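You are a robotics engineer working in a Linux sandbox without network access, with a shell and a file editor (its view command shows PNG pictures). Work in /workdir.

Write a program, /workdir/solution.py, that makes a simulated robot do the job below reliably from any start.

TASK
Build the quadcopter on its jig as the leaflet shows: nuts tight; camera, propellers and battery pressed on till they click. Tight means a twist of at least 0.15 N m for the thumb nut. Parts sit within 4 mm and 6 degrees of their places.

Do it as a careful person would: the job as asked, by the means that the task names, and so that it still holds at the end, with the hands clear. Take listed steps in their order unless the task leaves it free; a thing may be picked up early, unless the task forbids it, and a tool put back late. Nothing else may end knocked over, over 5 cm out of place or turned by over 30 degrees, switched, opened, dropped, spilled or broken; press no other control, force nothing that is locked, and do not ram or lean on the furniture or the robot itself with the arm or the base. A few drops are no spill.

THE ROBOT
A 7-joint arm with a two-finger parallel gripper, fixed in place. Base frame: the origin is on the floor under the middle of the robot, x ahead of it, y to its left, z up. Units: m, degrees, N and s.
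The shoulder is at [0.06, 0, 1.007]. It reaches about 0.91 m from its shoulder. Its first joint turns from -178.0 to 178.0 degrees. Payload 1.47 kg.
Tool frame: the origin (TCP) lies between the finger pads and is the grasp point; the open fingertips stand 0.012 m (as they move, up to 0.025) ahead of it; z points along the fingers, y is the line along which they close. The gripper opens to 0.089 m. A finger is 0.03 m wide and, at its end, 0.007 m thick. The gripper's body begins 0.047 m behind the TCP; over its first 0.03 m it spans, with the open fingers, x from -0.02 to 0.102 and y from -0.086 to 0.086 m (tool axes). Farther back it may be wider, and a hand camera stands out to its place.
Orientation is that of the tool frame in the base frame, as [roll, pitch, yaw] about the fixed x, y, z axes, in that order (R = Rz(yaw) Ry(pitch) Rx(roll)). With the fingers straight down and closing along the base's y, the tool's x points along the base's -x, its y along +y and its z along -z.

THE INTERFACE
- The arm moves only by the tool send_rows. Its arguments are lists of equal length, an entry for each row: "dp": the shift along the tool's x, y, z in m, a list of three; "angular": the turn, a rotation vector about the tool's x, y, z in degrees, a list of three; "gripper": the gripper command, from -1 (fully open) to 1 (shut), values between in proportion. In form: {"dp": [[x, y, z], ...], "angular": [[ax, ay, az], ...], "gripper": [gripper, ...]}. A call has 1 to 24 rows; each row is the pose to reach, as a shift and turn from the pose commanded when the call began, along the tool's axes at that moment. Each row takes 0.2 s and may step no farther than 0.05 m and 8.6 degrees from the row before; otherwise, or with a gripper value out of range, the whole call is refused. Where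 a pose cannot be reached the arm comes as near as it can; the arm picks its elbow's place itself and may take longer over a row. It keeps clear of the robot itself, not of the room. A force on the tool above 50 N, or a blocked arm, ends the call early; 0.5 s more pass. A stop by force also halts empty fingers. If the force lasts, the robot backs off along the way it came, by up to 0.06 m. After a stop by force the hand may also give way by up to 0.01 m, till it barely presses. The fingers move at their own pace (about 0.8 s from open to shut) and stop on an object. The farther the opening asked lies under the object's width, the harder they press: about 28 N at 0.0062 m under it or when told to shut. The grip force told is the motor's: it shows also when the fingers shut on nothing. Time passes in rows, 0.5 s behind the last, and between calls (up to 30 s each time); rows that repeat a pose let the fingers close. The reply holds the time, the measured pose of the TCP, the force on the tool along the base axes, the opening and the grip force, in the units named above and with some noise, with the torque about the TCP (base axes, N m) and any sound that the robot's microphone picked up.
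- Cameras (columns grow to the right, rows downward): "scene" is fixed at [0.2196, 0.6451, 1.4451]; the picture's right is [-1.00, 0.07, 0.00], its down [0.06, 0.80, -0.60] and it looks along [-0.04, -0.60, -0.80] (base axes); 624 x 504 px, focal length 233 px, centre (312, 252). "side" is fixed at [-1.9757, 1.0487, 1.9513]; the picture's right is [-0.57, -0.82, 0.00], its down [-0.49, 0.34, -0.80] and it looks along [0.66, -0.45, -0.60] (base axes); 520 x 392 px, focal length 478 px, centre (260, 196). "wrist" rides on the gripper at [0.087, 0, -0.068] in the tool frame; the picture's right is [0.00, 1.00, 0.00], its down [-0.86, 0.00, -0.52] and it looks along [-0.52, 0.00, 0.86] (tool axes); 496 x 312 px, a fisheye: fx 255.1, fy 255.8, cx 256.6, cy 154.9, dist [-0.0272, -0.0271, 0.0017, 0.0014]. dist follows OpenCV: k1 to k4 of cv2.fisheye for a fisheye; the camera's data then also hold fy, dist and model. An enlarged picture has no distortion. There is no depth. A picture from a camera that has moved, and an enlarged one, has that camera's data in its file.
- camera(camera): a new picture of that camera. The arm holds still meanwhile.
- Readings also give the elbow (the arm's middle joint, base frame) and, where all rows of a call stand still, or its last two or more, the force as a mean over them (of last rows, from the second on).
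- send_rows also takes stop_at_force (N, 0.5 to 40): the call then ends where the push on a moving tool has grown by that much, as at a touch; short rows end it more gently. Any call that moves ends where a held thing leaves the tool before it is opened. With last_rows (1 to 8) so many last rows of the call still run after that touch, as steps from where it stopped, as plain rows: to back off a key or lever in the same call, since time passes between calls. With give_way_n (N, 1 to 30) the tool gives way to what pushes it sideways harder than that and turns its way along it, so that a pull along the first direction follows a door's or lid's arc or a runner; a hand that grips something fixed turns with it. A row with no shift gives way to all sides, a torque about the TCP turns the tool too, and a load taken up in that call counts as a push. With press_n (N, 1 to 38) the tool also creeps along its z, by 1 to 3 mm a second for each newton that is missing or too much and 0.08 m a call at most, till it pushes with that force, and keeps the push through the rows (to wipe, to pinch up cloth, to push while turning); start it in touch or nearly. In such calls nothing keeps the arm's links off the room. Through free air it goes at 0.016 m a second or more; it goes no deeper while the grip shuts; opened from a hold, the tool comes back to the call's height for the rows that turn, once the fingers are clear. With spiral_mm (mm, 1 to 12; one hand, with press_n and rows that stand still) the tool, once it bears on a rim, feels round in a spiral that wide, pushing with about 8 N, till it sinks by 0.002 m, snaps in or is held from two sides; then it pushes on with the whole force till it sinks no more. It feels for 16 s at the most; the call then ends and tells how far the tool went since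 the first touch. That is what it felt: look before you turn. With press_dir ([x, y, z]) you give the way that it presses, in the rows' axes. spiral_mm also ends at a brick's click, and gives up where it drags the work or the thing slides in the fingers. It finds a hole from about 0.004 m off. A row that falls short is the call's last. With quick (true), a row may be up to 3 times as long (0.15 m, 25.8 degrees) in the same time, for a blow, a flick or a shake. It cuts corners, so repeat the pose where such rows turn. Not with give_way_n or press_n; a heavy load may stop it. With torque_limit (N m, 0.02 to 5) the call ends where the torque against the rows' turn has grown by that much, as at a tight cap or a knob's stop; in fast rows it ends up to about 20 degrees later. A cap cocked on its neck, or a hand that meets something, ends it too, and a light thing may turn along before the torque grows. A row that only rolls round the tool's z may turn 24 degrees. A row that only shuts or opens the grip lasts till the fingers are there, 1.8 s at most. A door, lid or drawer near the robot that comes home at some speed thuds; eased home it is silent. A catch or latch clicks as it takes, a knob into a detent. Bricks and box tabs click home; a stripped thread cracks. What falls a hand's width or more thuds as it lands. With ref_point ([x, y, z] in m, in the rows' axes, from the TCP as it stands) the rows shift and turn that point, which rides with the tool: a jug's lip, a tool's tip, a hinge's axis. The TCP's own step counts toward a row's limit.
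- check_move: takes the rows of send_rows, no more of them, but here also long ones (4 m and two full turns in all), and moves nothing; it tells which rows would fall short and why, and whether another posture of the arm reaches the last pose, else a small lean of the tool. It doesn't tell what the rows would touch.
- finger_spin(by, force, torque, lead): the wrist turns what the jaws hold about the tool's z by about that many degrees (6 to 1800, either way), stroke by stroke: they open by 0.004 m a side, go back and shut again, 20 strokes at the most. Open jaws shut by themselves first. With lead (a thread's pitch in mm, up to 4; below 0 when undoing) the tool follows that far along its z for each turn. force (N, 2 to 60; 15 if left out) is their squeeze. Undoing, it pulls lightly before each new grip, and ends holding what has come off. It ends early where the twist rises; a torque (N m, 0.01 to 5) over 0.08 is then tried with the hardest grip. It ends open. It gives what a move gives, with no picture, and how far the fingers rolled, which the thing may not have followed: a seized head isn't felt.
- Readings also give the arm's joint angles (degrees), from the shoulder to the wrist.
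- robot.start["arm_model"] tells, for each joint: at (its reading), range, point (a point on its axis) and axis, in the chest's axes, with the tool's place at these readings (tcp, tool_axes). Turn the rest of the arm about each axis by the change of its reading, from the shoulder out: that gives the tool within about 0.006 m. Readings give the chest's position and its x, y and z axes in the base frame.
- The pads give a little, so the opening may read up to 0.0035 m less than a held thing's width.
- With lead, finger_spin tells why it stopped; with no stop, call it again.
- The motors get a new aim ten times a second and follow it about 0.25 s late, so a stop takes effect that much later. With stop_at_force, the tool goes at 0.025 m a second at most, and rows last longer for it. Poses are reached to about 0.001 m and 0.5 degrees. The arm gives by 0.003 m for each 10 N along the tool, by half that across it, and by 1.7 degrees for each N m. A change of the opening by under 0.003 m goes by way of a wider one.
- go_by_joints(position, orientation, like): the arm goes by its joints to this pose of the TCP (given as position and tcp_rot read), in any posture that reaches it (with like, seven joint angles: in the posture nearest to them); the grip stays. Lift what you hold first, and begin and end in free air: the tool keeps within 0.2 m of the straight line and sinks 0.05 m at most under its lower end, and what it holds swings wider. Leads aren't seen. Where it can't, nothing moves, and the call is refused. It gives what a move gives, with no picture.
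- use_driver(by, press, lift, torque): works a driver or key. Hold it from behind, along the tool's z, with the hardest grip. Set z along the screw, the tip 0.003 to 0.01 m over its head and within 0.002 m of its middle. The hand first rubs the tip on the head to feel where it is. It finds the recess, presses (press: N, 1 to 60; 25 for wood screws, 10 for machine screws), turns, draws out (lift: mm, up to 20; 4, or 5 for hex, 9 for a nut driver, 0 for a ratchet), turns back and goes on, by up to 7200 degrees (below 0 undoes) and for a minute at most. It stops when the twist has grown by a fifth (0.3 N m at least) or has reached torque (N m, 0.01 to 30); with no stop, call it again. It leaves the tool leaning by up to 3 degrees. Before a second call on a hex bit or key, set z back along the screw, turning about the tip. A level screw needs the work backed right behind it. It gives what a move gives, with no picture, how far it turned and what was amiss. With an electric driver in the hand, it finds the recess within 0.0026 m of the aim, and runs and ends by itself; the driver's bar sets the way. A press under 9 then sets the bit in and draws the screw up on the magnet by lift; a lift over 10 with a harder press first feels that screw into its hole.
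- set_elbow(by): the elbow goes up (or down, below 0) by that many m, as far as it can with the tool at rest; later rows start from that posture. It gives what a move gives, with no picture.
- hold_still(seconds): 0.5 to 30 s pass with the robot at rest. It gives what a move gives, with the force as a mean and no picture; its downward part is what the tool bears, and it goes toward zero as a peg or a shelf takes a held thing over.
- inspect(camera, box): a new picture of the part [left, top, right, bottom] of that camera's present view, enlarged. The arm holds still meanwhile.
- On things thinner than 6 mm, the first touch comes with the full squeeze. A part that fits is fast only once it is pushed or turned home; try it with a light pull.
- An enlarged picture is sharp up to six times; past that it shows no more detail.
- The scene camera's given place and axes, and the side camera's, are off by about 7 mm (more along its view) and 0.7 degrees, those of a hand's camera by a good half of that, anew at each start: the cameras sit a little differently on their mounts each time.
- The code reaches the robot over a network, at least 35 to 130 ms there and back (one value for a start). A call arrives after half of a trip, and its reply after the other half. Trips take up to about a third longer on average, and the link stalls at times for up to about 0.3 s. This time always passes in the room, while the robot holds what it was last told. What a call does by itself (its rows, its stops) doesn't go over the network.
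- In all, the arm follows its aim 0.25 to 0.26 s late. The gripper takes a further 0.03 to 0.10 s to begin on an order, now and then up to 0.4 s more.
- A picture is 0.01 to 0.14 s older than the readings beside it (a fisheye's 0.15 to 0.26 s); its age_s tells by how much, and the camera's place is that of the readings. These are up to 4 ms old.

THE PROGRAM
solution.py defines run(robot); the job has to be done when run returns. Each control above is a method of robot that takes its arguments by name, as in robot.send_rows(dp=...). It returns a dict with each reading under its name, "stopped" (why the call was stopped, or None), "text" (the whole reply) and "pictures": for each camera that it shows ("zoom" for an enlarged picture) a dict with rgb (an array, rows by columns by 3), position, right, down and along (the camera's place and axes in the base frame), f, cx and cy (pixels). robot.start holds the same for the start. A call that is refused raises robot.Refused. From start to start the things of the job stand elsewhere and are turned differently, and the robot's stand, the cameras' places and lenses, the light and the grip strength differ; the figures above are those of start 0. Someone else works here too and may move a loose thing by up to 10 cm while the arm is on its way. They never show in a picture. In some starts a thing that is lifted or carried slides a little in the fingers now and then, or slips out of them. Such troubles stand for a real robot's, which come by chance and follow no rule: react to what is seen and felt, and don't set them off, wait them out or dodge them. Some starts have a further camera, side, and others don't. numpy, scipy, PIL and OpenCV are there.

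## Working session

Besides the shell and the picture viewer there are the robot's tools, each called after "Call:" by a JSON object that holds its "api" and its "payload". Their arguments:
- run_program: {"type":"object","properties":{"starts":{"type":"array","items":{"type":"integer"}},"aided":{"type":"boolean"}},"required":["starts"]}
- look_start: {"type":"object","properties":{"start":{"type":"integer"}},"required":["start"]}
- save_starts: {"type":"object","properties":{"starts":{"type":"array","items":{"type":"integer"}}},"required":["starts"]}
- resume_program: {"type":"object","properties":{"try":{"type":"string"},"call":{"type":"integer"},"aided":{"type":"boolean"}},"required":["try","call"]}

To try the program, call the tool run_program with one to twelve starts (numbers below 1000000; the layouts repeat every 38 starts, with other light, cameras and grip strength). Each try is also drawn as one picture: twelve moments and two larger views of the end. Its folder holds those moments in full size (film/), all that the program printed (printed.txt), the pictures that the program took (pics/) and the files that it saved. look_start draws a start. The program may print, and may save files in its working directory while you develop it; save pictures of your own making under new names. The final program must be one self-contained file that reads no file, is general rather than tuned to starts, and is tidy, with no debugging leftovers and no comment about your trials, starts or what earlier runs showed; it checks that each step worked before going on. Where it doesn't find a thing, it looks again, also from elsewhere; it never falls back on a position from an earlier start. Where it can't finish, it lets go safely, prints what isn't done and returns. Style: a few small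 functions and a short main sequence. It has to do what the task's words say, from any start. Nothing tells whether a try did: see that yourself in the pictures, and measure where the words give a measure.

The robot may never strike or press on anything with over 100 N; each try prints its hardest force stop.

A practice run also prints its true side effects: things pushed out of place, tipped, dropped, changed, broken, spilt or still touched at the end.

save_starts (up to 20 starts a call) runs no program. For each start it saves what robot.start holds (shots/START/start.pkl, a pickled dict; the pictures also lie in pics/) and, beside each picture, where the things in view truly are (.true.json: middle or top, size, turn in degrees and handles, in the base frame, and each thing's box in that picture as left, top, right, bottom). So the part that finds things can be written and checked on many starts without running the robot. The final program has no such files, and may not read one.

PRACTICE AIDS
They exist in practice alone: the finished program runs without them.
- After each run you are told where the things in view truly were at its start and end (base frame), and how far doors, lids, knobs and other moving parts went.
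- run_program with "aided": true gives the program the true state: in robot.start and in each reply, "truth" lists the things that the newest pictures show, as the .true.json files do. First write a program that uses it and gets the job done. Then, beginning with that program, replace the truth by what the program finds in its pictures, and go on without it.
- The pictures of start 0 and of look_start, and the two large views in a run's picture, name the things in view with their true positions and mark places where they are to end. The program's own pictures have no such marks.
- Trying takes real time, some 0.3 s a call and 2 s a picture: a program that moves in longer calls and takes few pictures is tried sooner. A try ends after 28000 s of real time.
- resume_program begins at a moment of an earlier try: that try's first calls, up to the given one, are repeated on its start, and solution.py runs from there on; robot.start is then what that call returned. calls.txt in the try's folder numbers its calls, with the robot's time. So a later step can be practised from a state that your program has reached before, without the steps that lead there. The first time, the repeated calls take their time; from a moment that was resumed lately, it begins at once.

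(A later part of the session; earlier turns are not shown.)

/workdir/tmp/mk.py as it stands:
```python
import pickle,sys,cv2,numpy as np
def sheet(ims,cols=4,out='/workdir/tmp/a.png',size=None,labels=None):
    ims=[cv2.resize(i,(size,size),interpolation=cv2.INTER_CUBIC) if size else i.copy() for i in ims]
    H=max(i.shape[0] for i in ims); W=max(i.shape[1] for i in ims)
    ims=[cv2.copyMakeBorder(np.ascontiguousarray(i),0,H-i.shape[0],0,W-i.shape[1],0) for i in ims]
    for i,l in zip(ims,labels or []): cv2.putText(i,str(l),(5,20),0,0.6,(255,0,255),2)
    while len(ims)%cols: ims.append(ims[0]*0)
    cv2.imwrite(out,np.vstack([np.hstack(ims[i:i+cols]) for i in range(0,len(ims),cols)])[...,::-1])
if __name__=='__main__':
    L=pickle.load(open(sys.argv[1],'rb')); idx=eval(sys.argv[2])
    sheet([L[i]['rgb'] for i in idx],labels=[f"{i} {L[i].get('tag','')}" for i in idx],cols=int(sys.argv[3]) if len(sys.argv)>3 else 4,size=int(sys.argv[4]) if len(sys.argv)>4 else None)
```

View /workdir/runs/030_start112/film.png

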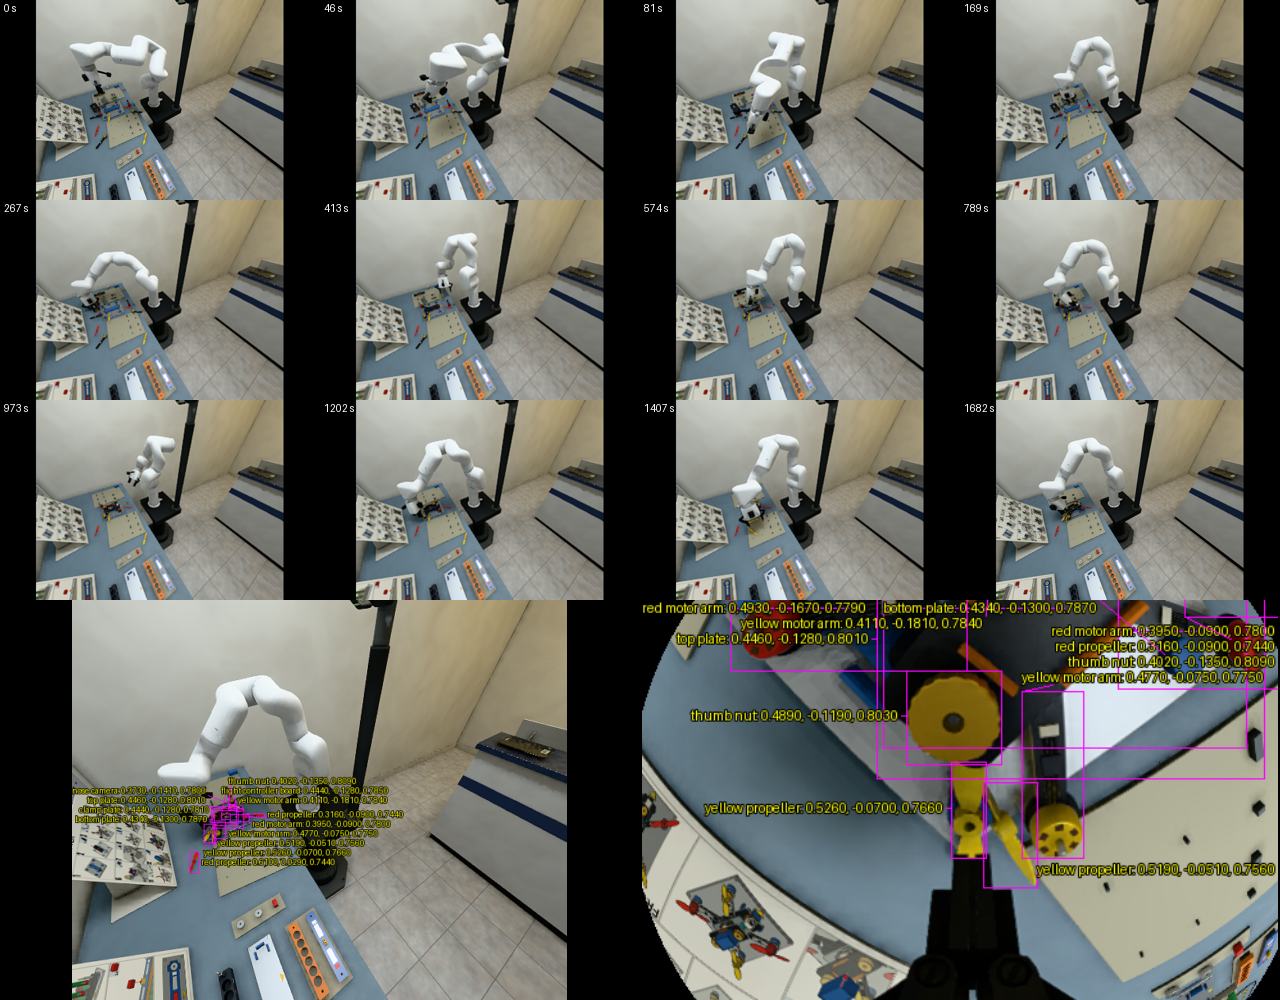

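```bash
cd /workdir/tmp; cat vs.py; python vs.py 030_start112 "[38,39,40,46,152,153,156,158,159]" 3 480; cd ../runs/030_start112; awk '$1>=104 && $1<=112 || ($1>=709 && $1<=742)' out.txt | cut -c1-230
```

```text
import sys,cv2
sys.path.insert(0,'/workdir/tmp')
from mk import sheet
ims=[cv2.imread('/workdir/runs/%s/v%03d.jpg'%(sys.argv[1],i))[...,::-1] for i in eval(sys.argv[2])]
sheet(ims,cols=int(sys.argv[3]) if len(sys.argv)>3 else 3,size=int(sys.argv[4]) if len(sys.argv)>4 else None)
 104  192.4 find yellow propeller fit1.05 at[-35. -90.   4.] t1  [38, 39]
 104  192.4 pick yellow propeller w14 m1.06 drop0.0 pitch0 roll0 tip[0.  0.  1.8] to [ -16. -140.   -3.]
 105  198.9   . send_rows 22 {} z806.5 j-71,22,64,134,-33,41,-61 F [-0.6, -0.5, -1.1] M [-0.02, 0.03, 0.01] o21.7 g0  
 106  199.7   . send_rows 1 {} z806.6 j-71,22,64,134,-33,41,-61 F [0.1, -0.5, 0.3] M [0.01, -0.01, -0.01] o21.7 g0  
 107  199.7 confirm True 40 [-0.12 -0.21  0.43] [-0.5 -1.  -0.4]
 108  201.0   . send_rows 3 {'stop_at_force': 5} z797.4 j-70,24,62,134,-34,39,-60 F [-0.7, -0.1, -0.4] M [0.01, 0.03, 0.04] o21.7 g0  
 109  202.2   . send_rows 3 {'stop_at_force': 5} z789.3 j-69,25,60,134,-36,38,-59 F [-0.1, -0.1, 0.5] M [-0.03, 0.04, -0.04] o21.7 g0  
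 110  204.6   . send_rows 10 {'stop_at_force': 3} z778.3 j-66,26,58,134,-38,37,-58 F [0.0, 0.7, 0.0] M [-0.02, 0.0, -0.02] o21.7 g0 STOP row 9: touch 
 110  204.6    left 4.4
 111  205.3   . send_rows 1 {} z806.8 j-72,22,64,134,-32,40,-62 F [0.0, -0.5, 0.7] M [0.04, -0.06, 0.0] o21.7 g0  
 111  205.3 !! the fingers met something at the yellow propeller
 112  206.1   . send_rows 1 {} z822.1 j-76,19,69,134,-28,41,-65 F [1.3, -0.4, 0.6] M [0.0, -0.01, 0.02] o21.7 g0  
 709 1194.2 find yellow propeller fit1.04 at[-35. -90.   5.] t1  [152, 153]
 709 1194.2 SHOVE yellow propeller fit1.04 at[-35. -90.   5.] t1  [-30.23 -13.23   0.  ] (np.float64(-94.14914677033497), array([ -0.47, -10.07,   0.  ]))
 710 1197.3   . send_rows 1 {} z826.2 j-15,46,-9,75,27,91,-151 F [-0.3, 0.5, -0.5] M [0.05, 0.02, -0.01] o88.4 g0  
 711 1202.2   . send_rows 22 {} z826.6 j28,19,-38,123,29,45,4 F [0.7, 0.3, 0.2] M [0.01, -0.02, 0.0] o0.0 g16  
 712 1205.2   . send_rows 12 {} z801.3 j48,18,-49,136,31,25,69 F [0.1, 0.1, -0.3] M [0.0, 0.04, -0.02] o0.0 g16  
 713 1206.9   . send_rows 6 {'stop_at_force': 3} z781.5 j44,21,-44,135,36,23,65 F [0.1, 0.2, 0.0] M [0.01, 0.01, 0.03] o0.0 g16  
 714 1210.3   . send_rows 14 {'stop_at_force': 3} z770.3 j42,23,-41,136,39,21,62 F [0.0, -0.2, -1.0] M [0.0, -0.04, -0.01] o0.0 g16  
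 714 1210.3    left -0.0
 715 1211.1   . send_rows 1 {} z771.1 j42,22,-41,136,39,21,63 F [0.0, -0.5, 0.8] M [-0.03, -0.02, 0.03] o0.0 g16  
 716 1213.5   . send_rows 9 {'stop_at_force': 6} z771.8 j43,19,-43,141,38,19,62 F [0.0, 3.1, 1.3] M [0.12, 0.03, 0.04] o0.0 g16 STOP row 9: touch 
 717 1215.5   . send_rows 7 {} z801.9 j50,14,-51,141,28,22,70 F [0.6, -0.5, -0.3] M [0.02, 0.07, 0.01] o0.0 g16  
 718 1216.3   . send_rows 1 {} z825.5 j56,9,-59,141,18,25,77 F [-1.1, 0.6, -0.2] M [0.0, -0.04, -0.02] o0.0 g16  
 719 1220.0   . send_rows 12 {} z855.6 j58,-16,-56,151,-67,36,102 F [-0.5, -0.3, 0.4] M [-0.01, -0.01, -0.01] o88.9 g0  
 721 1223.6   . send_rows 14 {} z887.0 j92,-21,-101,126,-12,50,103 F [-0.5, 0.5, -0.4] M [0.01, 0.04, 0.01] o88.9 g0  
 722 1223.6 check yellow motor arm True 0.61 0.64 [ 0.25 -0.39  1.44] [-0.   0.   0.4] 155 
 723 1227.1   . send_rows 13 {} z842.2 j59,-15,-63,151,-55,32,87 F [-0.3, 0.2, -0.7] M [0.01, -0.02, -0.05] o88.9 g0  
 725 1230.4   . send_rows 13 {} z857.8 j61,-27,-72,146,-20,43,110 F [-0.5, 0.3, -0.4] M [0.01, 0.05, -0.01] o88.9 g0  
 726 1231.7   . set_elbow 0 {'by': 0.3} z858.0 j35,-12,-46,147,5,41,91 F [0.6, 0.6, -0.5] M [-0.01, 0.0, 0.04] o88.9 g0  out of reach, approached as far as the arm can: row 1
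 727 1232.9   . send_rows 3 {} z859.0 j35,-13,-46,147,5,41,91 F [0.4, 0.2, -0.3] M [0.0, 0.0, -0.05] o88.9 g0  
 728 1232.9 find yellow propeller fit0.89 at[-31. -88.   4.] t1  [156, 157]
 728 1232.9 pick yellow propeller w14 m1.11 drop0.0 pitch6 roll0 tip[-4.8  0.   2.1] to [ -16. -152.   -3.]
 729 1239.5   . send_rows 22 {} z832.9 j46,2,-52,141,2,36,-59 F [-0.2, -0.1, 0.0] M [0.02, -0.01, -0.04] o22.2 g0  
 730 1242.3   . send_rows 11 {} z806.6 j39,10,-43,139,3,32,-117 F [-0.2, -0.1, -0.1] M [-0.02, 0.0, 0.05] o22.2 g0  
 731 1242.3 confirm True 158 [ 0.16 -0.04  0.2 ] [ 0.5 -0.1  0. ]
 732 1243.7   . send_rows 3 {'stop_at_force': 5} z798.2 j38,11,-42,140,5,30,-119 F [0.1, 0.2, -0.5] M [0.0, -0.04, 0.0] o22.2 g0  
 733 1244.8   . send_rows 3 {'stop_at_force': 5} z788.3 j37,13,-41,139,8,28,-120 F [0.4, -0.6, -0.1] M [0.06, -0.03, -0.03] o22.2 g0  
 734 1247.9   . send_rows 10 {'stop_at_force': 3} z774.4 j37,16,-40,139,12,26,-124 F [0.2, -0.8, -0.8] M [0.0, 0.03, 0.01] o22.2 g0 STOP row 10: touch 
 734 1247.9    left 0.6
 735 1249.1   . send_rows 2 {} z774.5 j37,16,-40,139,12,26,-124 F [0.1, -0.5, -0.2] M [0.01, -0.01, 0.02] o13.2 g21  
 736 1250.4   . send_rows 4 {} z786.0 j38,14,-42,139,10,28,-122 F [0.0, -0.4, -1.5] M [0.08, 0.03, -0.03] o13.2 g21  
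 737 1254.8   . send_rows 19 {} z785.6 j54,23,-53,131,27,44,-19 F [-0.6, -0.5, 1.1] M [0.01, -0.02, -0.01] o13.2 g20  
 738 1254.8 held 159 0.21  | 0.81 d[-0.1  0.1 -0.1] r[-0.7 -0.1 -1.6] | 0.87 d[-0.6  0.1 -0.1] r[-2.7  0.8 -1.4] 
 739 1257.7   . send_rows 11 {'stop_at_force': 2.5} z772.5 j52,25,-51,131,30,43,-20 F [-0.4, 0.2, 0.6] M [0.03, -0.02, 0.03] o13.2 g20 STOP row 10: touch 
 739 1257.7    left 4.0
 740 1258.8   . send_rows 2 {} z772.6 j52,25,-51,131,30,43,-20 F [-0.4, 0.0, 0.8] M [0.02, -0.01, 0.04] o21.6 g0  
 741 1260.0   . send_rows 3 {} z785.9 j54,22,-53,131,27,44,-18 F [0.2, -0.1, 0.7] M [0.0, -0.01, -0.01] o21.6 g0  
 742 1261.0   . send_rows 2 {} z804.1 j56,19,-56,131,23,46,-15 F [-1.0, -0.2, -0.4] M [0.01, 0.01, 0.02] o21.6 g0  
 742 1261.0 parked yellow propeller fit0.89 at[ -16. -152.    2.] t0 
```

View /workdir/tmp/a.png

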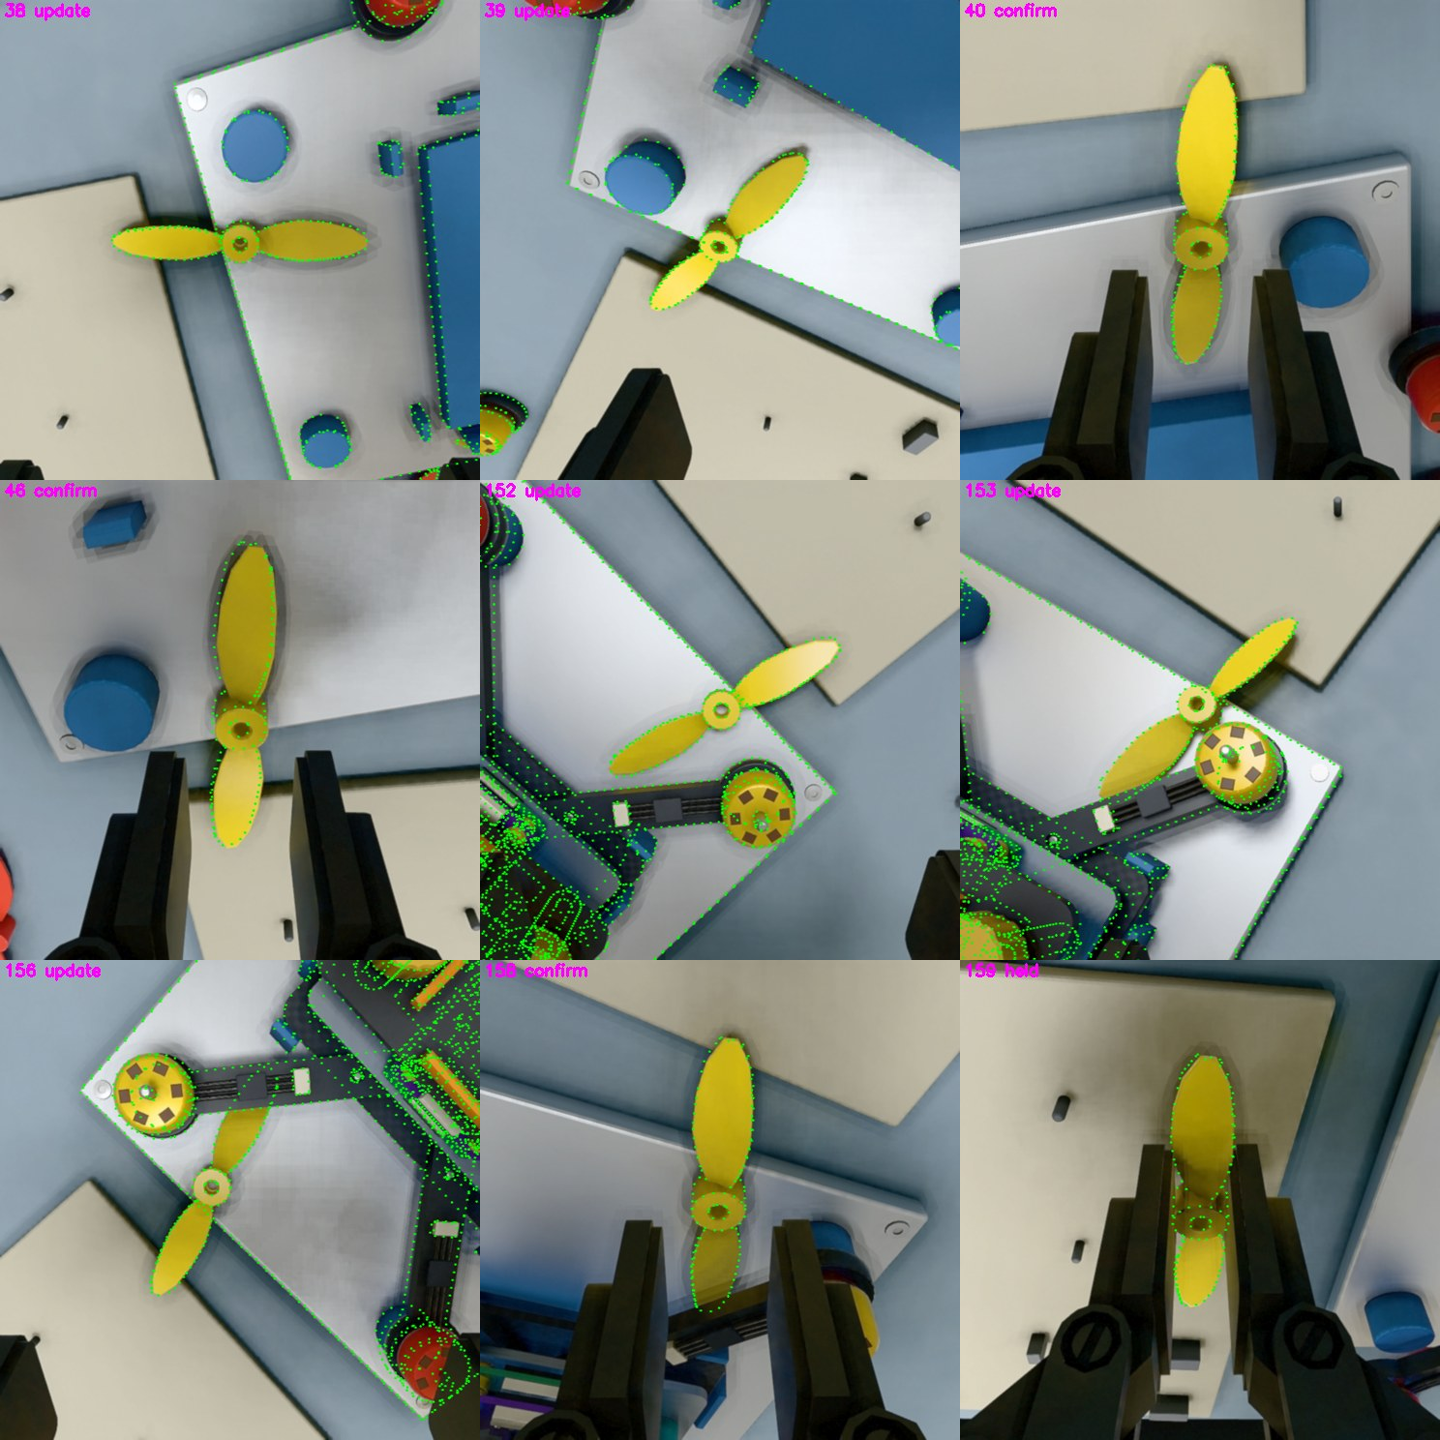

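```bash
cd /workdir; cat src/c_arm.py; sed -n '/^class Relief/,$p' src/a_geom.py
```

```text
# ---------------------------------------------------------------- the arm and the room it has

SHOULDER = np.array([60.0, 0.0, 1007.0])
HAND_CAMERA = from_axes((0, 1, 0), (-0.856, 0, -0.517), (-0.517, 0, 0.856), (86.7, 0, -68.4))
FULL_OPEN = 89.0
NOTHING = np.zeros((0, 3))
# For both ends of a way: by what share the hand draws back toward the middle of the bench, and straightens up.
SHARES = (0, 0), (0.15, 0), (0.15, 0.4), (0.3, 0), (0.3, 0.7), (0.6, 0), (0.6, 1), (1, 1)
DRAW_BACKS = sorted(itertools.product(SHARES, repeat=2), key=np.sum) + [((0, 1), last) for last in SHARES]


class Trouble(Exception):
    """A step did not work out."""


def tip_reach(opening):
    """How far the fingertips stand ahead of the TCP; they swing on 55 mm links."""
    return np.sqrt(55 ** 2 - (opening / 2 - 9) ** 2) - 30


def finger_boxes(opening):
    """The fingers and their links as (x0, x1, y0, y1, z0, z1) in the tool frame."""
    y, z = opening / 2, tip_reach(opening)
    one = [(-16, 16, y, y + 7, z - 15, z), (-16, 16, y, y + 13, z - 43, z - 15),
           (-20, 20, y, y + 19, z - 55, z - 43), (-20, 20, y, y + 38, -77, z - 55)]
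    return one + [(x0, x1, -y1, -y0, z0, z1) for x0, x1, y0, y1, z0, z1 in one]


BODY_BOXES = [(-22, 22, -60, 60, -77, -47), (-38, 38, -60, 60, -135, -77), (70, 103, -18, 18, -105, -55),
              (-70, -38, -22, 22, -135, -85), (-50, 50, -50, 50, -185, -135), (-75, 75, -75, 75, -300, -185)]


def box_points(boxes, step):
    """Points on the leading faces and the long edges of boxes."""
    points = []
    for x0, x1, y0, y1, z0, z1 in boxes:
        def span(a, b, gap):
            return np.linspace(a, b, int((b - a) / gap) + 2)
        points += itertools.product(span(x0, x1, step), span(y0, y1, step), [z1])
        points += itertools.product((x0, x1), (y0, y1), span(z0, z1, 2 * step))
    return np.array(points)


@functools.lru_cache(64)
def finger_points(opening):
    boxes = finger_boxes(opening)
    return np.vstack([box_points(boxes[::4], 3.6), box_points(boxes[1::4] + boxes[2::4] + boxes[3::4], 8)])


BODY_POINTS = np.vstack([box_points(BODY_BOXES[:4], 14), box_points(BODY_BOXES[4:], 80)])


def finger_solids(opening):
    return [Solid("hand", list(itertools.product(b[:2], b[2:4], b[4:]))) for b in finger_boxes(opening)]


def posture(T):
    """For tool poses, with the elbow up: whether they can be reached, the arm's stretch and its last joint.
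    The tool may come in line with the forearm only at the far end of its reach, leaning straight outward."""
    z = T[..., :3, 2]
    flange = T[..., :3, 3] - 246.8 * z - SHOULDER
    forearm = out = unit(flange * [1, 1, 0])
    side = np.cross(UP, out)
    outward = (np.sum(flange * out, -1) > 600) & (np.abs(np.sum(z * side, -1)) < 0.1)
    for _ in range(4):
        ahead = unit(np.where(outward[..., None], np.cross(z, side), forearm - z * np.sum(forearm * z, -1, keepdims=True)))
        wrist = flange - 76 * ahead
        stretch = np.linalg.norm(wrist, axis=-1)
        bend = np.arccos(np.clip((351.2 ** 2 + stretch ** 2 - 297.7 ** 2) / (702.4 * stretch), -1, 1))
        rise = (np.arcsin(wrist[..., 2] / stretch) - bend - 0.2225)[..., None]
        forearm = unit(wrist * [1, 1, 0]) * np.cos(rise) + UP * np.sin(rise)
    roll = np.degrees(np.arctan2(-np.sum(ahead * T[..., :3, 1], -1), np.sum(ahead * T[..., :3, 0], -1)))
    bent = (np.sum(forearm * z, -1) < 0.975) & (np.sum(ahead * out, -1) > 0.2)
    unfolded = (stretch > 150) & (np.linalg.norm(flange, axis=-1) > 220)
    return (stretch < 640) & unfolded & (bent | outward), stretch, roll


def pointing_down(heading, lean=(0, 0, 0)):
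    """The tool turned so that its camera stands out toward heading, then leaned by a rotation vector."""
    return pose(turn=lean) @ pose(turn=np.multiply.outer(heading, UP)) @ FLIP


def heading_and_lean(T):
    axis = np.cross(-UP, T[:3, 2])
    lean = unit(axis) * math.degrees(math.atan2(np.linalg.norm(axis), -T[2, 2]))
    return bearing((pose(turn=-lean) @ T)[:3, 0]), lean


def between(A, B, step=45.0, extra_turn=0, turn_step=7.5):
    """Poses from A (left out) to B, near enough to each other to be rows."""
    (h0, lean0), (h1, lean1) = heading_and_lean(A), heading_and_lean(B)
    turn = wrap(h1 - h0) + extra_turn
    count = max(np.linalg.norm(B[:3, 3] - A[:3, 3]) / step, math.hypot(turn, np.linalg.norm(lean1 - lean0)) / turn_step)
    t = np.linspace(0, 1, int(count) + 2)[1:]
    poses = pointing_down(h0 + turn * t, lean0 + np.outer(t, lean1 - lean0))
    return list(shifted(poses, A[:3, 3] + np.outer(t, B[:3, 3] - A[:3, 3])))


class Relief:
    """The height of whatever stands in the room, on a millimetre grid that starts at the frame's origin."""

    def __init__(self, frame, heights):
        self.frame, self.heights, self.into = frame, heights, inv(frame)

    def cells(self, local):
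        index = (local[..., :2] + 0.5).astype(np.int32)
        return tuple(np.clip(index[..., k], 0, self.heights.shape[k] - 1) for k in (0, 1))

    def with_things(self, things):
        heights = self.heights.copy()
        for thing in things:
            for area, top in solid_tops(thing.shape, (self.into @ thing.T).tobytes(), heights.shape):
                np.maximum(heights[area], top, out=heights[area])
        return Relief(self.frame, heights)

    def widened(self, by):
        return Relief(self.frame, cv2.dilate(self.heights, cv2.getStructuringElement(cv2.MORPH_ELLIPSE, (2 * by + 1,) * 2)))

    def under(self, points):
        return self.heights[self.cells(carry(self.into, points))] + self.frame[2, 3]

    def gap(self, poses, points):
        """The least height of the points over the relief, for each pose."""
        placed = carry((self.into @ poses).astype(np.float32), points.astype(np.float32))
        return (placed[..., 2] - self.heights[self.cells(placed)]).min(-1)


class Room:
    """A relief with a narrow and a wide margin, and the middle of the bench top."""

    def __init__(self, relief, middle):
        self.near, self.wide, self.middle = relief.widened(1), relief.widened(10), middle

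    def way_over(self, A, B, extra_turn, points):
        """Poses from A to B, lifted on ramps wherever the points would come too low; None if something tall is in the way."""
        poses = np.array([A, *between(A, B, 14, extra_turn, 2.5)])
        needs, every = np.maximum(9 - self.wide.gap(poses, points), 0), np.arange(len(poses))
        some = np.union1d(every[::3], every[-1:])
        lifts = (needs - 7 * np.maximum(np.abs(some[:, None] - every) - 4, 0)).max(1)
        return list(shifted(poses[some], np.outer(lifts, UP))) if needs.max() < 80 else None


@functools.lru_cache(96)
def solid_tops(shape, placement, size):
    """The grid area and the top surface of each of a shape's solids."""
    T, tops = np.frombuffer(placement).reshape(4, 4), []
    for solid in shape.solids:
        corners, planes = carry(T, solid.corners), solid.planes @ inv(T)
        low, high = (np.clip(c[:2], 0, size).astype(int) for c in (corners.min(0), corners.max(0) + 2))
        x, y = np.ogrid[low[0]:high[0], low[1]:high[1]]
        top, bottom = corners[:, 2].max(), corners[:, 2].min()
        for a, b, c, d in planes:
            level = (0.3 * math.hypot(a, b) - d - a * x - b * y) / (c if abs(c) > 1e-6 else 1e-6)
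            top, bottom = (np.minimum(top, level), bottom) if c > -1e-6 else (top, np.maximum(bottom, level))
        tops.append((np.s_[low[0]:high[0], low[1]:high[1]], np.where(top >= bottom, top, -999).astype(np.float32)))
    return tops


class Arm:
    """The robot's controls in millimetres and base-frame poses."""

    def __init__(self, robot):
        self.robot, self.lens = robot, robot.start["pictures"]["wrist"]
        self.grip, self.clicked, self.stuck = -1.0, False, False
        self.note(robot.start)
        self.mount = inv(self.T) @ camera_pose(self.lens)

    def note(self, reply, aim=None):
        """Take in a reply. Readings scatter about the commanded pose, so that is followed by a running average."""
        self.reply = reply
        self.T = pose(np.array(reply["position"]) * 1000,
                      Rotation.from_euler("xyz", reply["tcp_rot"], degrees=True).as_rotvec(degrees=True))
        self.opening, self.force = reply["opening"] * 1000, np.array(reply["ft_force"])
        self.squeeze = reply["grip_force"]
        self.joints, self.wrist, self.twist = reply["joint angles"], reply["joint angles"][6], reply["moment"][2]
        for sound in re.findall("snap|click|pop", " ".join(re.findall("heard: (.*)", reply["text"]))):
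            self.clicked = sound != "pop"
        if aim is None or reply["stopped"] or distance(aim, self.T) > 2.5 or angle_between(aim, self.T) > 1.5:
            self.aim, self.doubt = self.T, 1.0
        elif aim is not self.aim:
            doubt = self.doubt + 0.08 + (distance(aim, self.aim) / 150) ** 2
            self.doubt, off = doubt / (1 + doubt), inv(aim) @ self.T
            self.aim = aim @ pose(self.doubt * off[:3, 3], min(self.doubt, 0.5) * turn_of(off))
        return reply["stopped"]

    def rows(self, poses, **options):
        """Send up to 24 poses as rows, and tell why the call stopped early, if it did."""
        steps = inv(self.aim) @ np.array(poses)
        reply = self.robot.send_rows(dp=(steps[:, :3, 3] / 1000).round(6).tolist(), angular=turn_of(steps).round(4).tolist(),
                                     gripper=[self.grip] * len(steps), **options)
        return self.note(reply, poses[-1])

    def relax(self):
        """Give way to what pushes and twists the tool, by as much as the arm is bent by it."""
        if np.linalg.norm(self.force) > 2:
            self.line(shifted(turned(self.aim, 1.7 * self.twist), self.force / (6.7, 6.7, 3.3)))

    def roll(self, by, step, **options):
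        """Turn about the fingers' axis, clockwise as seen along them."""
        angles = np.linspace(0, by, int(abs(by) / step) + 2)[1:]
        reply = self.robot.send_rows(dp=[[0, 0, 0]] * len(angles), angular=np.outer(angles, UP).round(3).tolist(),
                                     gripper=[self.grip] * len(angles), **options)
        return self.note(reply, None if options else self.aim @ at(yaw=by))

    def follow(self, poses, rest=0, **options):
        poses = list(poses) + [poses[-1]] * rest
        while poses:
            poses = between(self.aim, poses[0], 48)[:-1] + poses
            stopped = self.rows(poses[:22], **options)
            miss = distance(self.T, poses[:22][-1])
            poses = poses[22:]
            if stopped or miss > 15:
                return stopped or "out of reach"
        return None

    def line(self, T, step=45.0, rest=0, **options):
        return self.follow(between(self.aim, T, step), rest, **options)

    def creep(self, T, stages=3, **options):
        """Go to a near pose in several calls, each of which takes out some of what the arm is off by."""
        for left in range(stages, 0, -1):
            stopped = self.line(shifted(T, (self.aim - T)[:3, 3] * (left - 1) / left), step=4, **options)
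            if stopped:
                return stopped
        return None

    def aim_fingers(self, opening):
        self.grip = float(np.clip(1 - 2 * opening / FULL_OPEN, -1, 1))

    def fingers(self, opening):
        self.aim_fingers(opening)
        self.rows([self.aim] * 2)

    def route(self, goal, room, load=NOTHING, opening=None):
        """A low, free way to the goal, drawing back toward the middle of the bench if need be: its rise and its rest,
        on which the fingers may go to a new opening. None without one."""
        fingers = [finger_points(round(width))[::2] for width in np.linspace(self.opening, opening or self.opening, 3)]
        before, after, points = (np.vstack([BODY_POINTS, load[::2], *some]) for some in (fingers[:1], fingers[2:], fingers))

        def drawn_back(T, inward, straighten):
            heading, lean = heading_and_lean(T)
            nearer = T[:3, 3] + (room.middle - T[:3, 3]) * [inward, inward, 0]
            T = shifted(pointing_down(heading, lean * (1 - straighten)), nearer)
            return shifted(T, UP * max(0, room.middle[2] + (40 if len(load) else 58) - carry(T, points)[:, 2].min()))

        for (first, last), extra in itertools.product(DRAW_BACKS, (0, -360, 360)):
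            way = room.way_over(drawn_back(self.T, *first), drawn_back(goal, *last), extra, points)
            if way:
                rise, rest = between(self.T, way[0]), [T for pair in zip(way, [*way[1:], goal]) for T in between(*pair, 48, 0, 8)]
                fine, stretch, rolls = posture(np.array(rise + rest))
                rolls = np.unwrap(rolls, period=360)
                rolls += 360 * round((self.wrist - rolls[0]) / 360)
                if (np.abs(rolls).max() < max(186, abs(rolls[0]) + 3) and stretch.max() < 645
                        and (fine | (stretch > 600))[2:].all()
                        and (not first[0] or room.near.gap(np.array(between(self.T, way[0], 6, 0, 2)), before).min() > -1)
                        and (not last[0] or room.near.gap(np.array(between(way[-1], goal, 6, 0, 2)), after).min() > -1)):
                    return rise, rest
        return None

    def travel(self, goal, room, load=NOTHING, opening=None):
        """Go to the goal over whatever is in the way; the fingers change their opening only once they are clear."""
        if self.stuck or abs(self.joints[0]) > (160 if len(load) else 135) or abs(self.joints[4]) > 125:
            self.line(shifted(self.T, 110 * UP))
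            self.unfold(shifted(pointing_down(bearing(room.middle - SHOULDER)), room.middle + 330 * UP))
        way = self.route(goal, room, load, opening)
        if not way:
            raise Trouble("there is no free way for the arm")
        rise, rest = way
        if opening:
            if abs(opening - self.opening) > 3 and distance(rise[-1], self.T) > 2:
                self.follow(rise)
            self.aim_fingers(opening)
            rise = rise[-1:]
        stopped = self.follow(rise + rest, rest=2)
        self.stuck = stopped == "out of reach"
        if stopped:
            raise Trouble(f"the arm did not get to its goal: {stopped}")
        elbow, wrist = np.array(self.reply["elbow"]) * 1000 - SHOULDER, carry(self.T, (0, 0, -247)) - SHOULDER
        if abs(np.cross(unit(wrist * [1, 1, 0]), elbow)[2]) > 110 and abs(posture(self.T)[2]) < 165:
            self.note(self.robot.set_elbow(by=0.3))
            self.line(goal, rest=2)

    def unfold(self, goal):
        """Go to a goal high over the bench, and take the posture with the elbow up there."""
        self.stuck = False
        self.line(shifted(self.T, goal[:3, 3] - self.T[:3, 3]))
        like = [bearing(goal[:3, 3] - SHOULDER), -15, 0, 115, 0, 75, posture(goal)[2]]
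        self.note(self.robot.go_by_joints(position=(goal[:3, 3] / 1000).tolist(), like=np.array(like).tolist(),
                                          orientation=Rotation.from_matrix(goal[:3, :3]).as_euler("xyz", degrees=True).tolist()))
        self.line(goal, rest=2)

    def picture(self, points):
        """An enlarged picture from the hand camera that takes in these points, as far as it sees them."""
        seen = carry(inv(self.T @ self.mount), points)
        seen = seen[:, :2] / np.maximum(seen[:, 2:], 10)
        middle, half = (seen.min(0) + seen.max(0)) / 2, np.ptp(seen, axis=0).max() / 2
        lens = self.lens
        matrix = np.array([[lens["f"], 0, lens["cx"]], [0, lens["fy"], lens["cy"]], [0, 0, 1]])
        corners = middle + half * np.array([[[-1, -1], [-1, 1], [1, -1], [1, 1.0]]])
        u, v = cv2.fisheye.distortPoints(corners, matrix, np.array(lens["dist"]))[0].T
        rows, columns = lens["rgb"].shape[:2]
        box = np.clip([u[:2].max(), v[::2].max(), u[2:].min() + 1, v[1::2].min() + 1], 0, [columns, rows] * 2)
        return self.robot.inspect(camera="wrist", box=[int(b) for b in box])["pictures"]["zoom"]
```

```bash
cd /workdir/runs/030_start74; grep -v '   \. ' out.txt | cut -c1-200 | awk '($1>=104 && $1<=135) || ($1>=735)' | grep -v turned; echo; cd ../030_start107;  grep -v '   \. ' out.txt | cut -c1-200 | awk '($1>=275)' | grep -v '+ found'
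```

```text
 106  201.1 find yellow propeller fit1.06 at[-35. -89.   5.] t1  [38, 39]
 106  201.1 pick yellow propeller w14 m0.90 drop0.0 pitch0 roll0 tip[0.  0.  1.8] to [-124. -200.   -8.]
 108  204.7 confirm True 40 [-0.16 -0.15 -0.05] [0.2 0.5 0.1]
 111  209.8    left 4.0
 112  210.8 !! the fingers met something at the yellow propeller
 117  217.7 find yellow propeller fit1.06 at[-35. -89.   4.] t0  [41, 42]
 117  217.7 pick yellow propeller w14 m0.66 drop0.0 pitch0 roll0 tip[0.  0.  1.8] to [-124. -200.   -8.]
 119  221.3 confirm True 43 [-0.12  0.17  0.05] [ 0.5  0.4 -0.1]
 122  226.3    left 4.3
 123  227.1 !! the fingers met something at the yellow propeller
 128  234.7 find yellow propeller fit1.06 at[-35. -90.   4.] t1  [44, 45]
 128  234.7 pick yellow propeller w14 m-0.61 drop0.0 pitch0 roll0 tip[0.  0.  1.8] to [-124. -200.   -8.]
 130  238.3 confirm True 46 [0.02 0.05 0.04] [ 0.3  0.3 -0. ]
 133  243.4    left 4.2
 134  244.3 !! the fingers met something at the yellow propeller
 748 1303.7 TIGHT False
 750 1308.3    left -0.4
 771 1342.8 TIGHT False
 773 1347.6    left -1.0
 782 1357.5 TIGHT True
 782 1357.5 ==== STEP 14 yellow propeller real 1798 cpu 84 mem 518
 786 1363.1 check yellow motor arm True 0.71 0.71 [-0.5  -1.23  0.06] [ 0.  -0.  -1.1] 162 
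 790 1370.4 find yellow propeller fit1.06 at[-35. -90.   4.] t1  [163, 164]
 790 1370.4 SHOVE yellow propeller fit1.06 at[-35. -90.   4.] t1  [37.2  54.52  0.  ] (np.float64(74.69882870111708), array([-0.14, -0.85,  0.  ]))
 793 1379.4    left 1.1
 801 1394.0 check yellow motor arm True 0.76 0.75 [ 0.17 -0.06 -0.22] [ 0.  -0.   0.1] 166 
 809 1408.2 find yellow propeller fit1.05 at[-39. -91.   4.] t0  [169, 170]
 809 1408.2 pick yellow propeller w14 m-1.97 drop0.0 pitch6 roll-7 tip[36.7  0.3  1.6] to [-124.  -19.    1.]
 812 1418.1 confirm True 171 [0.01 0.23 0.35] [ 0.7  0.2 -0.1]
 815 1423.3    left -0.8
 819 1428.2 !! the yellow propeller was not caught
 824 1435.8 check yellow motor arm True 0.71 0.71 [-0.09  0.02  0.35] [ 0.  -0.  -0.1] 173 
 828 1442.0 find yellow propeller fit0.96 at[-37. -92.   7.] t89  [174, 175]
 828 1442.0 SHOVE yellow propeller fit0.96 at[-37. -92.   7.] t89  [50.45 42.56  0.  ] (np.float64(-38.23833325962388), array([-1.82, -8.19,  0.  ]))
 831 1453.0    left 1.8
 839 1466.6 check yellow motor arm True 0.72 0.73 [ 0.01 -0.15  0.18] [-0. -0.  0.] 177 
 843 1474.7 find yellow propeller fit1.06 at[ 153. -441.   -4.] t0  [178, 179]
 843 1474.7 pick yellow propeller w14 m1.20 drop0.0 pitch0 roll0 tip[0.  0.  1.8] to [-67. -75.  35.]
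 845 1479.7 confirm True 180 [-0.14 -0.17  0.37] [-0.5 -0.1 -0.1]
 848 1484.9    left -1.2
 852 1491.5 held 181 0.24  | 0.86 d[-0.2  0.1 -0.1] r[-0.2  0.4 -0.4] | 0.87 d[-0.9  0.1  0.3] r[ 0.5  0.8 -0.6] 
 857 1499.7    left 2.0
 857 1499.7 lowered True 0.8
 857 1499.7 inserted [0.62 0.86 0.82] [-0.3  0.1 -0.3]
 860 1503.0 BUILT yellow propeller [0. 0. 0.] [ 0. -0.  0.] 
 860 1503.0 ==== STEP 15 red propeller real 1912 cpu 94 mem 518
 864 1509.4 check red motor arm True 0.65 0.66 [-0.82 -0.12  1.24] [ 0.   0.  -0.5] 183 
 868 1514.6 find red propeller fit1.06 at[144. -55.  -4.] t0  [184, 185]
 868 1514.6 pick red propeller w14 m0.85 drop0.0 pitch-6 roll0 tip[0.3 0.  1.8] to [-67.  75.  35.]
 871 1520.1 confirm True 186 [-0.02  0.24  0.09] [1.2 0.  0. ]
 874 1525.7    left 1.0
 879 1535.5 held 187 0.34  | 0.83 d[-0.3 -0.  -0.2] r[-0.1  1.1  0.1] | 0.85 d[-0.9 -0.  -0.1] r[-0.8  1.9  0.1] 
 884 1543.8    left 2.0
 884 1543.8 lowered True 0.6
 884 1543.8 inserted [ 1.01 -0.4   0.58] [ 0.2 -0.1 -0.1]
 887 1547.2 BUILT red propeller [0. 0. 0.] [0. 0. 0.] 
 887 1547.2 ==== STEP 16 red propeller real 1955 cpu 96 mem 518
 891 1553.2 check red motor arm True 0.75 0.74 [-0.69  2.98  0.61] [0. 0. 2.] 189 
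 895 1560.1 find red propeller fit1.06 at[-150. -174.   -3.] t2  [190, 191]
 895 1560.1 pick red propeller w14 m1.18 drop0.0 pitch0 roll0 tip[0.  0.  1.8] to [ 67. -74.  34.]
 898 1568.0 confirm True 192 [ 0.28  0.08 -0.28] [ 0.6 -1.  -0. ]
 901 1573.2    left -0.6
 905 1578.9 held 193 0.06  | 0.88 d[-0.  -0.1 -0. ] r[0.3 0.9 0.3] | 0.89 d[-0.2 -0.1 -0.1] r[-1.   1.3  0.4] 
 910 1586.8    left 2.5
 910 1586.8 lowered True 1.1
 910 1586.8 inserted [ 0.14 -0.17  1.05] [ 0.2 -0.1  0.2]
 913 1590.1 BUILT red propeller [0. 0. 0.] [-0. -0.  0.] 
 913 1590.1 ==== STEP 17 yellow propeller real 1995 cpu 98 mem 518
 917 1596.3 check yellow motor arm True 0.73 0.72 [ 0.26 -1.94  1.01] [-0.  -0.  -1.3] 195 
 921 1602.5 find yellow propeller fit0.88 at[ -63. -104.    3.] t117  [196, 197]
 921 1602.5 !! the fingers cannot get at the yellow propeller
 921 1602.5 Traceback (most recent call last):
  File "solution.py", line 2099, in keep_trying
    if action():
       ~~~~~~^^
  File "solution.py", line 2166, in g
    b=safe(before,s,*a); r=f(s,*a,**k); safe(after,s,r,b,*a)
                           ~^^^^^^^^^^
  File "solution.py", line 2074, in advance
    thing = self.fit(STEPS[number])
  File "solution.py", line 2054, in fit
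    return self.move_aside(thing, views)
           ~~~~~~~~~~~~~~~^^^^^^^^^^^^^^
  File "solution.py", line 1985, in move_aside
    raise Trouble(f"the fingers cannot get at the {thing.kind.name}")
<run_path>.Trouble: the fingers cannot get at the yellow propeller
During handling of the above exception, another exception occurred:
Traceback (most recent call last):
  File "solution.py", line 2238, in run
    try: _run(robot)
         ~~~~^^^^^^^
  File "solution.py", line 2121, in run
    job.build(len(STEPS))
    ~~~~~~~~~^^^^^^^^^^^^
  File "solution.py", line 2082, in build
    if len(self.built) < count and not self.keep_trying(self.advance, 30):
                                       ~~~~~~~~~~~~~~~~^^^^^^^^^^^^^^^^^^
  File "solution.py", line 2102, in keep_trying
    print(trouble)
    ~~~~~^^^^^^^^^
  File "solution.py", line 2137, in print
    if D.n>D.limit: raise KeyboardInterrupt
                    ^^^^^^^^^^^^^^^^^^^^^^^
KeyboardInterrupt
 921 1602.5 END real 2008 cpu 101

 279  470.6 find clamp plate fit1.02 at[-127.  391.    6.] t9  [84, 85]
 279  470.6 pick clamp plate w34 m-4.64 drop0.0 pitch46 roll-20 tip[-2.6 -4.9 14.4] to [176. 220.  -3.]
 283  480.1 confirm True 86 [-0.03 -0.01  0.01] [ 0.  -0.1 -0.1]
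 286  484.9    left 7.3
 287  486.4 !! the fingers met something at the clamp plate
 292  495.6 find clamp plate fit1.02 at[-124.  392.    6.] t8  [87, 88]
 292  495.6 pick clamp plate w34 m-5.10 drop0.0 pitch-46 roll20 tip[-2.3 -5.4 14.9] to [176. 232.  -3.]
 295  501.9 confirm True 89 [-0.15 -0.07  0.18] [ 0. -0. -0.]
 298  506.9    left 0.8
 303  513.8 !! the clamp plate was not caught
 308  521.0 find clamp plate fit1.01 at[-142.  392.    3.] t0  [90, 91]
 346  587.2 find clamp plate fit1.03 at[-142.  393.    3.] t2  [109, 110]
 346  587.2 SHOVE clamp plate fit1.03 at[-142.  393.    3.] t2  [-14.33 -64.43   0.  ] (np.float64(43.89760599025999), array([ 15.  , -50.46,   0.  ]))
 350  598.9    left 1.0
 358  611.9 find clamp plate fit1.01 at[-129.  412.    2.] t0  [111, 112]
 358  611.9 SHOVE clamp plate fit1.01 at[-129.  412.    2.] t0  [24.27 22.36  0.  ] (np.float64(25.062226258345618), array([ 10.62, -50.33,   0.  ]))
 362  623.0    left 2.5
 370  634.3 find clamp plate fit1.06 at[-143.  411.    3.] t0  [113, 114]
 370  634.3 SHOVE clamp plate fit1.06 at[-143.  411.    3.] t0  [22.49 24.15  0.  ] (np.float64(41.550036739689276), array([  8.89, -44.37,   0.  ]))
 374  645.9    left 0.7
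 382  657.2 find clamp plate fit1.05 at[-148.  412.    2.] t0  [115, 116]
 382  657.2 !! the fingers cannot get at the clamp plate
 386  663.7 find clamp plate fit1.06 at[-148.  412.    3.] t0  [117, 118]
 386  663.7 SHOVE clamp plate fit1.06 at[-148.  412.    3.] t0  [26.71 19.38  0.  ] (np.float64(10.774311202358483), array([ 11.88, -53.74,   0.  ]))
 390  675.3    left 0.6
 398  688.1 find clamp plate fit1.02 at[-151.  415.    3.] t0  [119, 120]
 398  688.1 SHOVE clamp plate fit1.02 at[-151.  415.    3.] t0  [22.44 24.19  0.  ] (np.float64(6.299155877830421), array([ 11.22, -53.57,   0.  ]))
 402  700.5    left 1.4
 410  712.9 find clamp plate fit1.02 at[-151.  415.    2.] t0  [121, 122]
 410  712.9 !! the fingers cannot get at the clamp plate
 414  718.8 find clamp plate fit1.05 at[-151.  415.    4.] t0  [123, 124]
 450  779.5 find clamp plate fit1.05 at[-151.  416.    2.] t1  [141, 142]
 450  779.5 !! the fingers cannot get at the clamp plate
 454  785.4 find clamp plate fit1.05 at[-151.  416.    3.] t0  [143, 144]
 454  785.4 !! the fingers cannot get at the clamp plate
 458  791.4 find clamp plate fit1.06 at[-151.  415.    2.] t0  [145, 146]
 498  856.1 find clamp plate fit1.05 at[-151.  416.    3.] t0  [164, 165]
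 498  856.1 !! the fingers cannot get at the clamp plate
 502  862.1 find clamp plate fit1.05 at[-151.  415.    2.] t0  [166, 167]
 502  862.1 !! the fingers cannot get at the clamp plate
 502  862.1 Traceback (most recent call last):
  File "solution.py", line 2099, in keep_trying
    if action():
       ~~~~~~^^
  File "solution.py", line 2166, in g
    b=safe(before,s,*a); r=f(s,*a,**k); safe(after,s,r,b,*a)
                           ~^^^^^^^^^^
  File "solution.py", line 2074, in advance
    thing = self.fit(STEPS[number])
  File "solution.py", line 2054, in fit
    return self.move_aside(thing, views)
           ~~~~~~~~~~~~~~~^^^^^^^^^^^^^^
  File "solution.py", line 1985, in move_aside
    raise Trouble(f"the fingers cannot get at the {thing.kind.name}")
<run_path>.Trouble: the fingers cannot get at the clamp plate
During handling of the above exception, another exception occurred:
Traceback (most recent call last):
  File "solution.py", line 2238, in run
    try: _run(robot)
         ~~~~^^^^^^^
  File "solution.py", line 2118, in run
    stacked = job.keep_trying(job.eyes.survey, 3) and job.build(STACK)
                                                      ~~~~~~~~~^^^^^^^
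  File "solution.py", line 2082, in build
    if len(self.built) < count and not self.keep_trying(self.advance, 30):
                                       ~~~~~~~~~~~~~~~~^^^^^^^^^^^^^^^^^^
  File "solution.py", line 2102, in keep_trying
    print(trouble)
    ~~~~~^^^^^^^^^
  File "solution.py", line 2137, in print
    if D.n>D.limit: raise KeyboardInterrupt
                    ^^^^^^^^^^^^^^^^^^^^^^^
KeyboardInterrupt
 502  862.1 END real 1008 cpu 134
```

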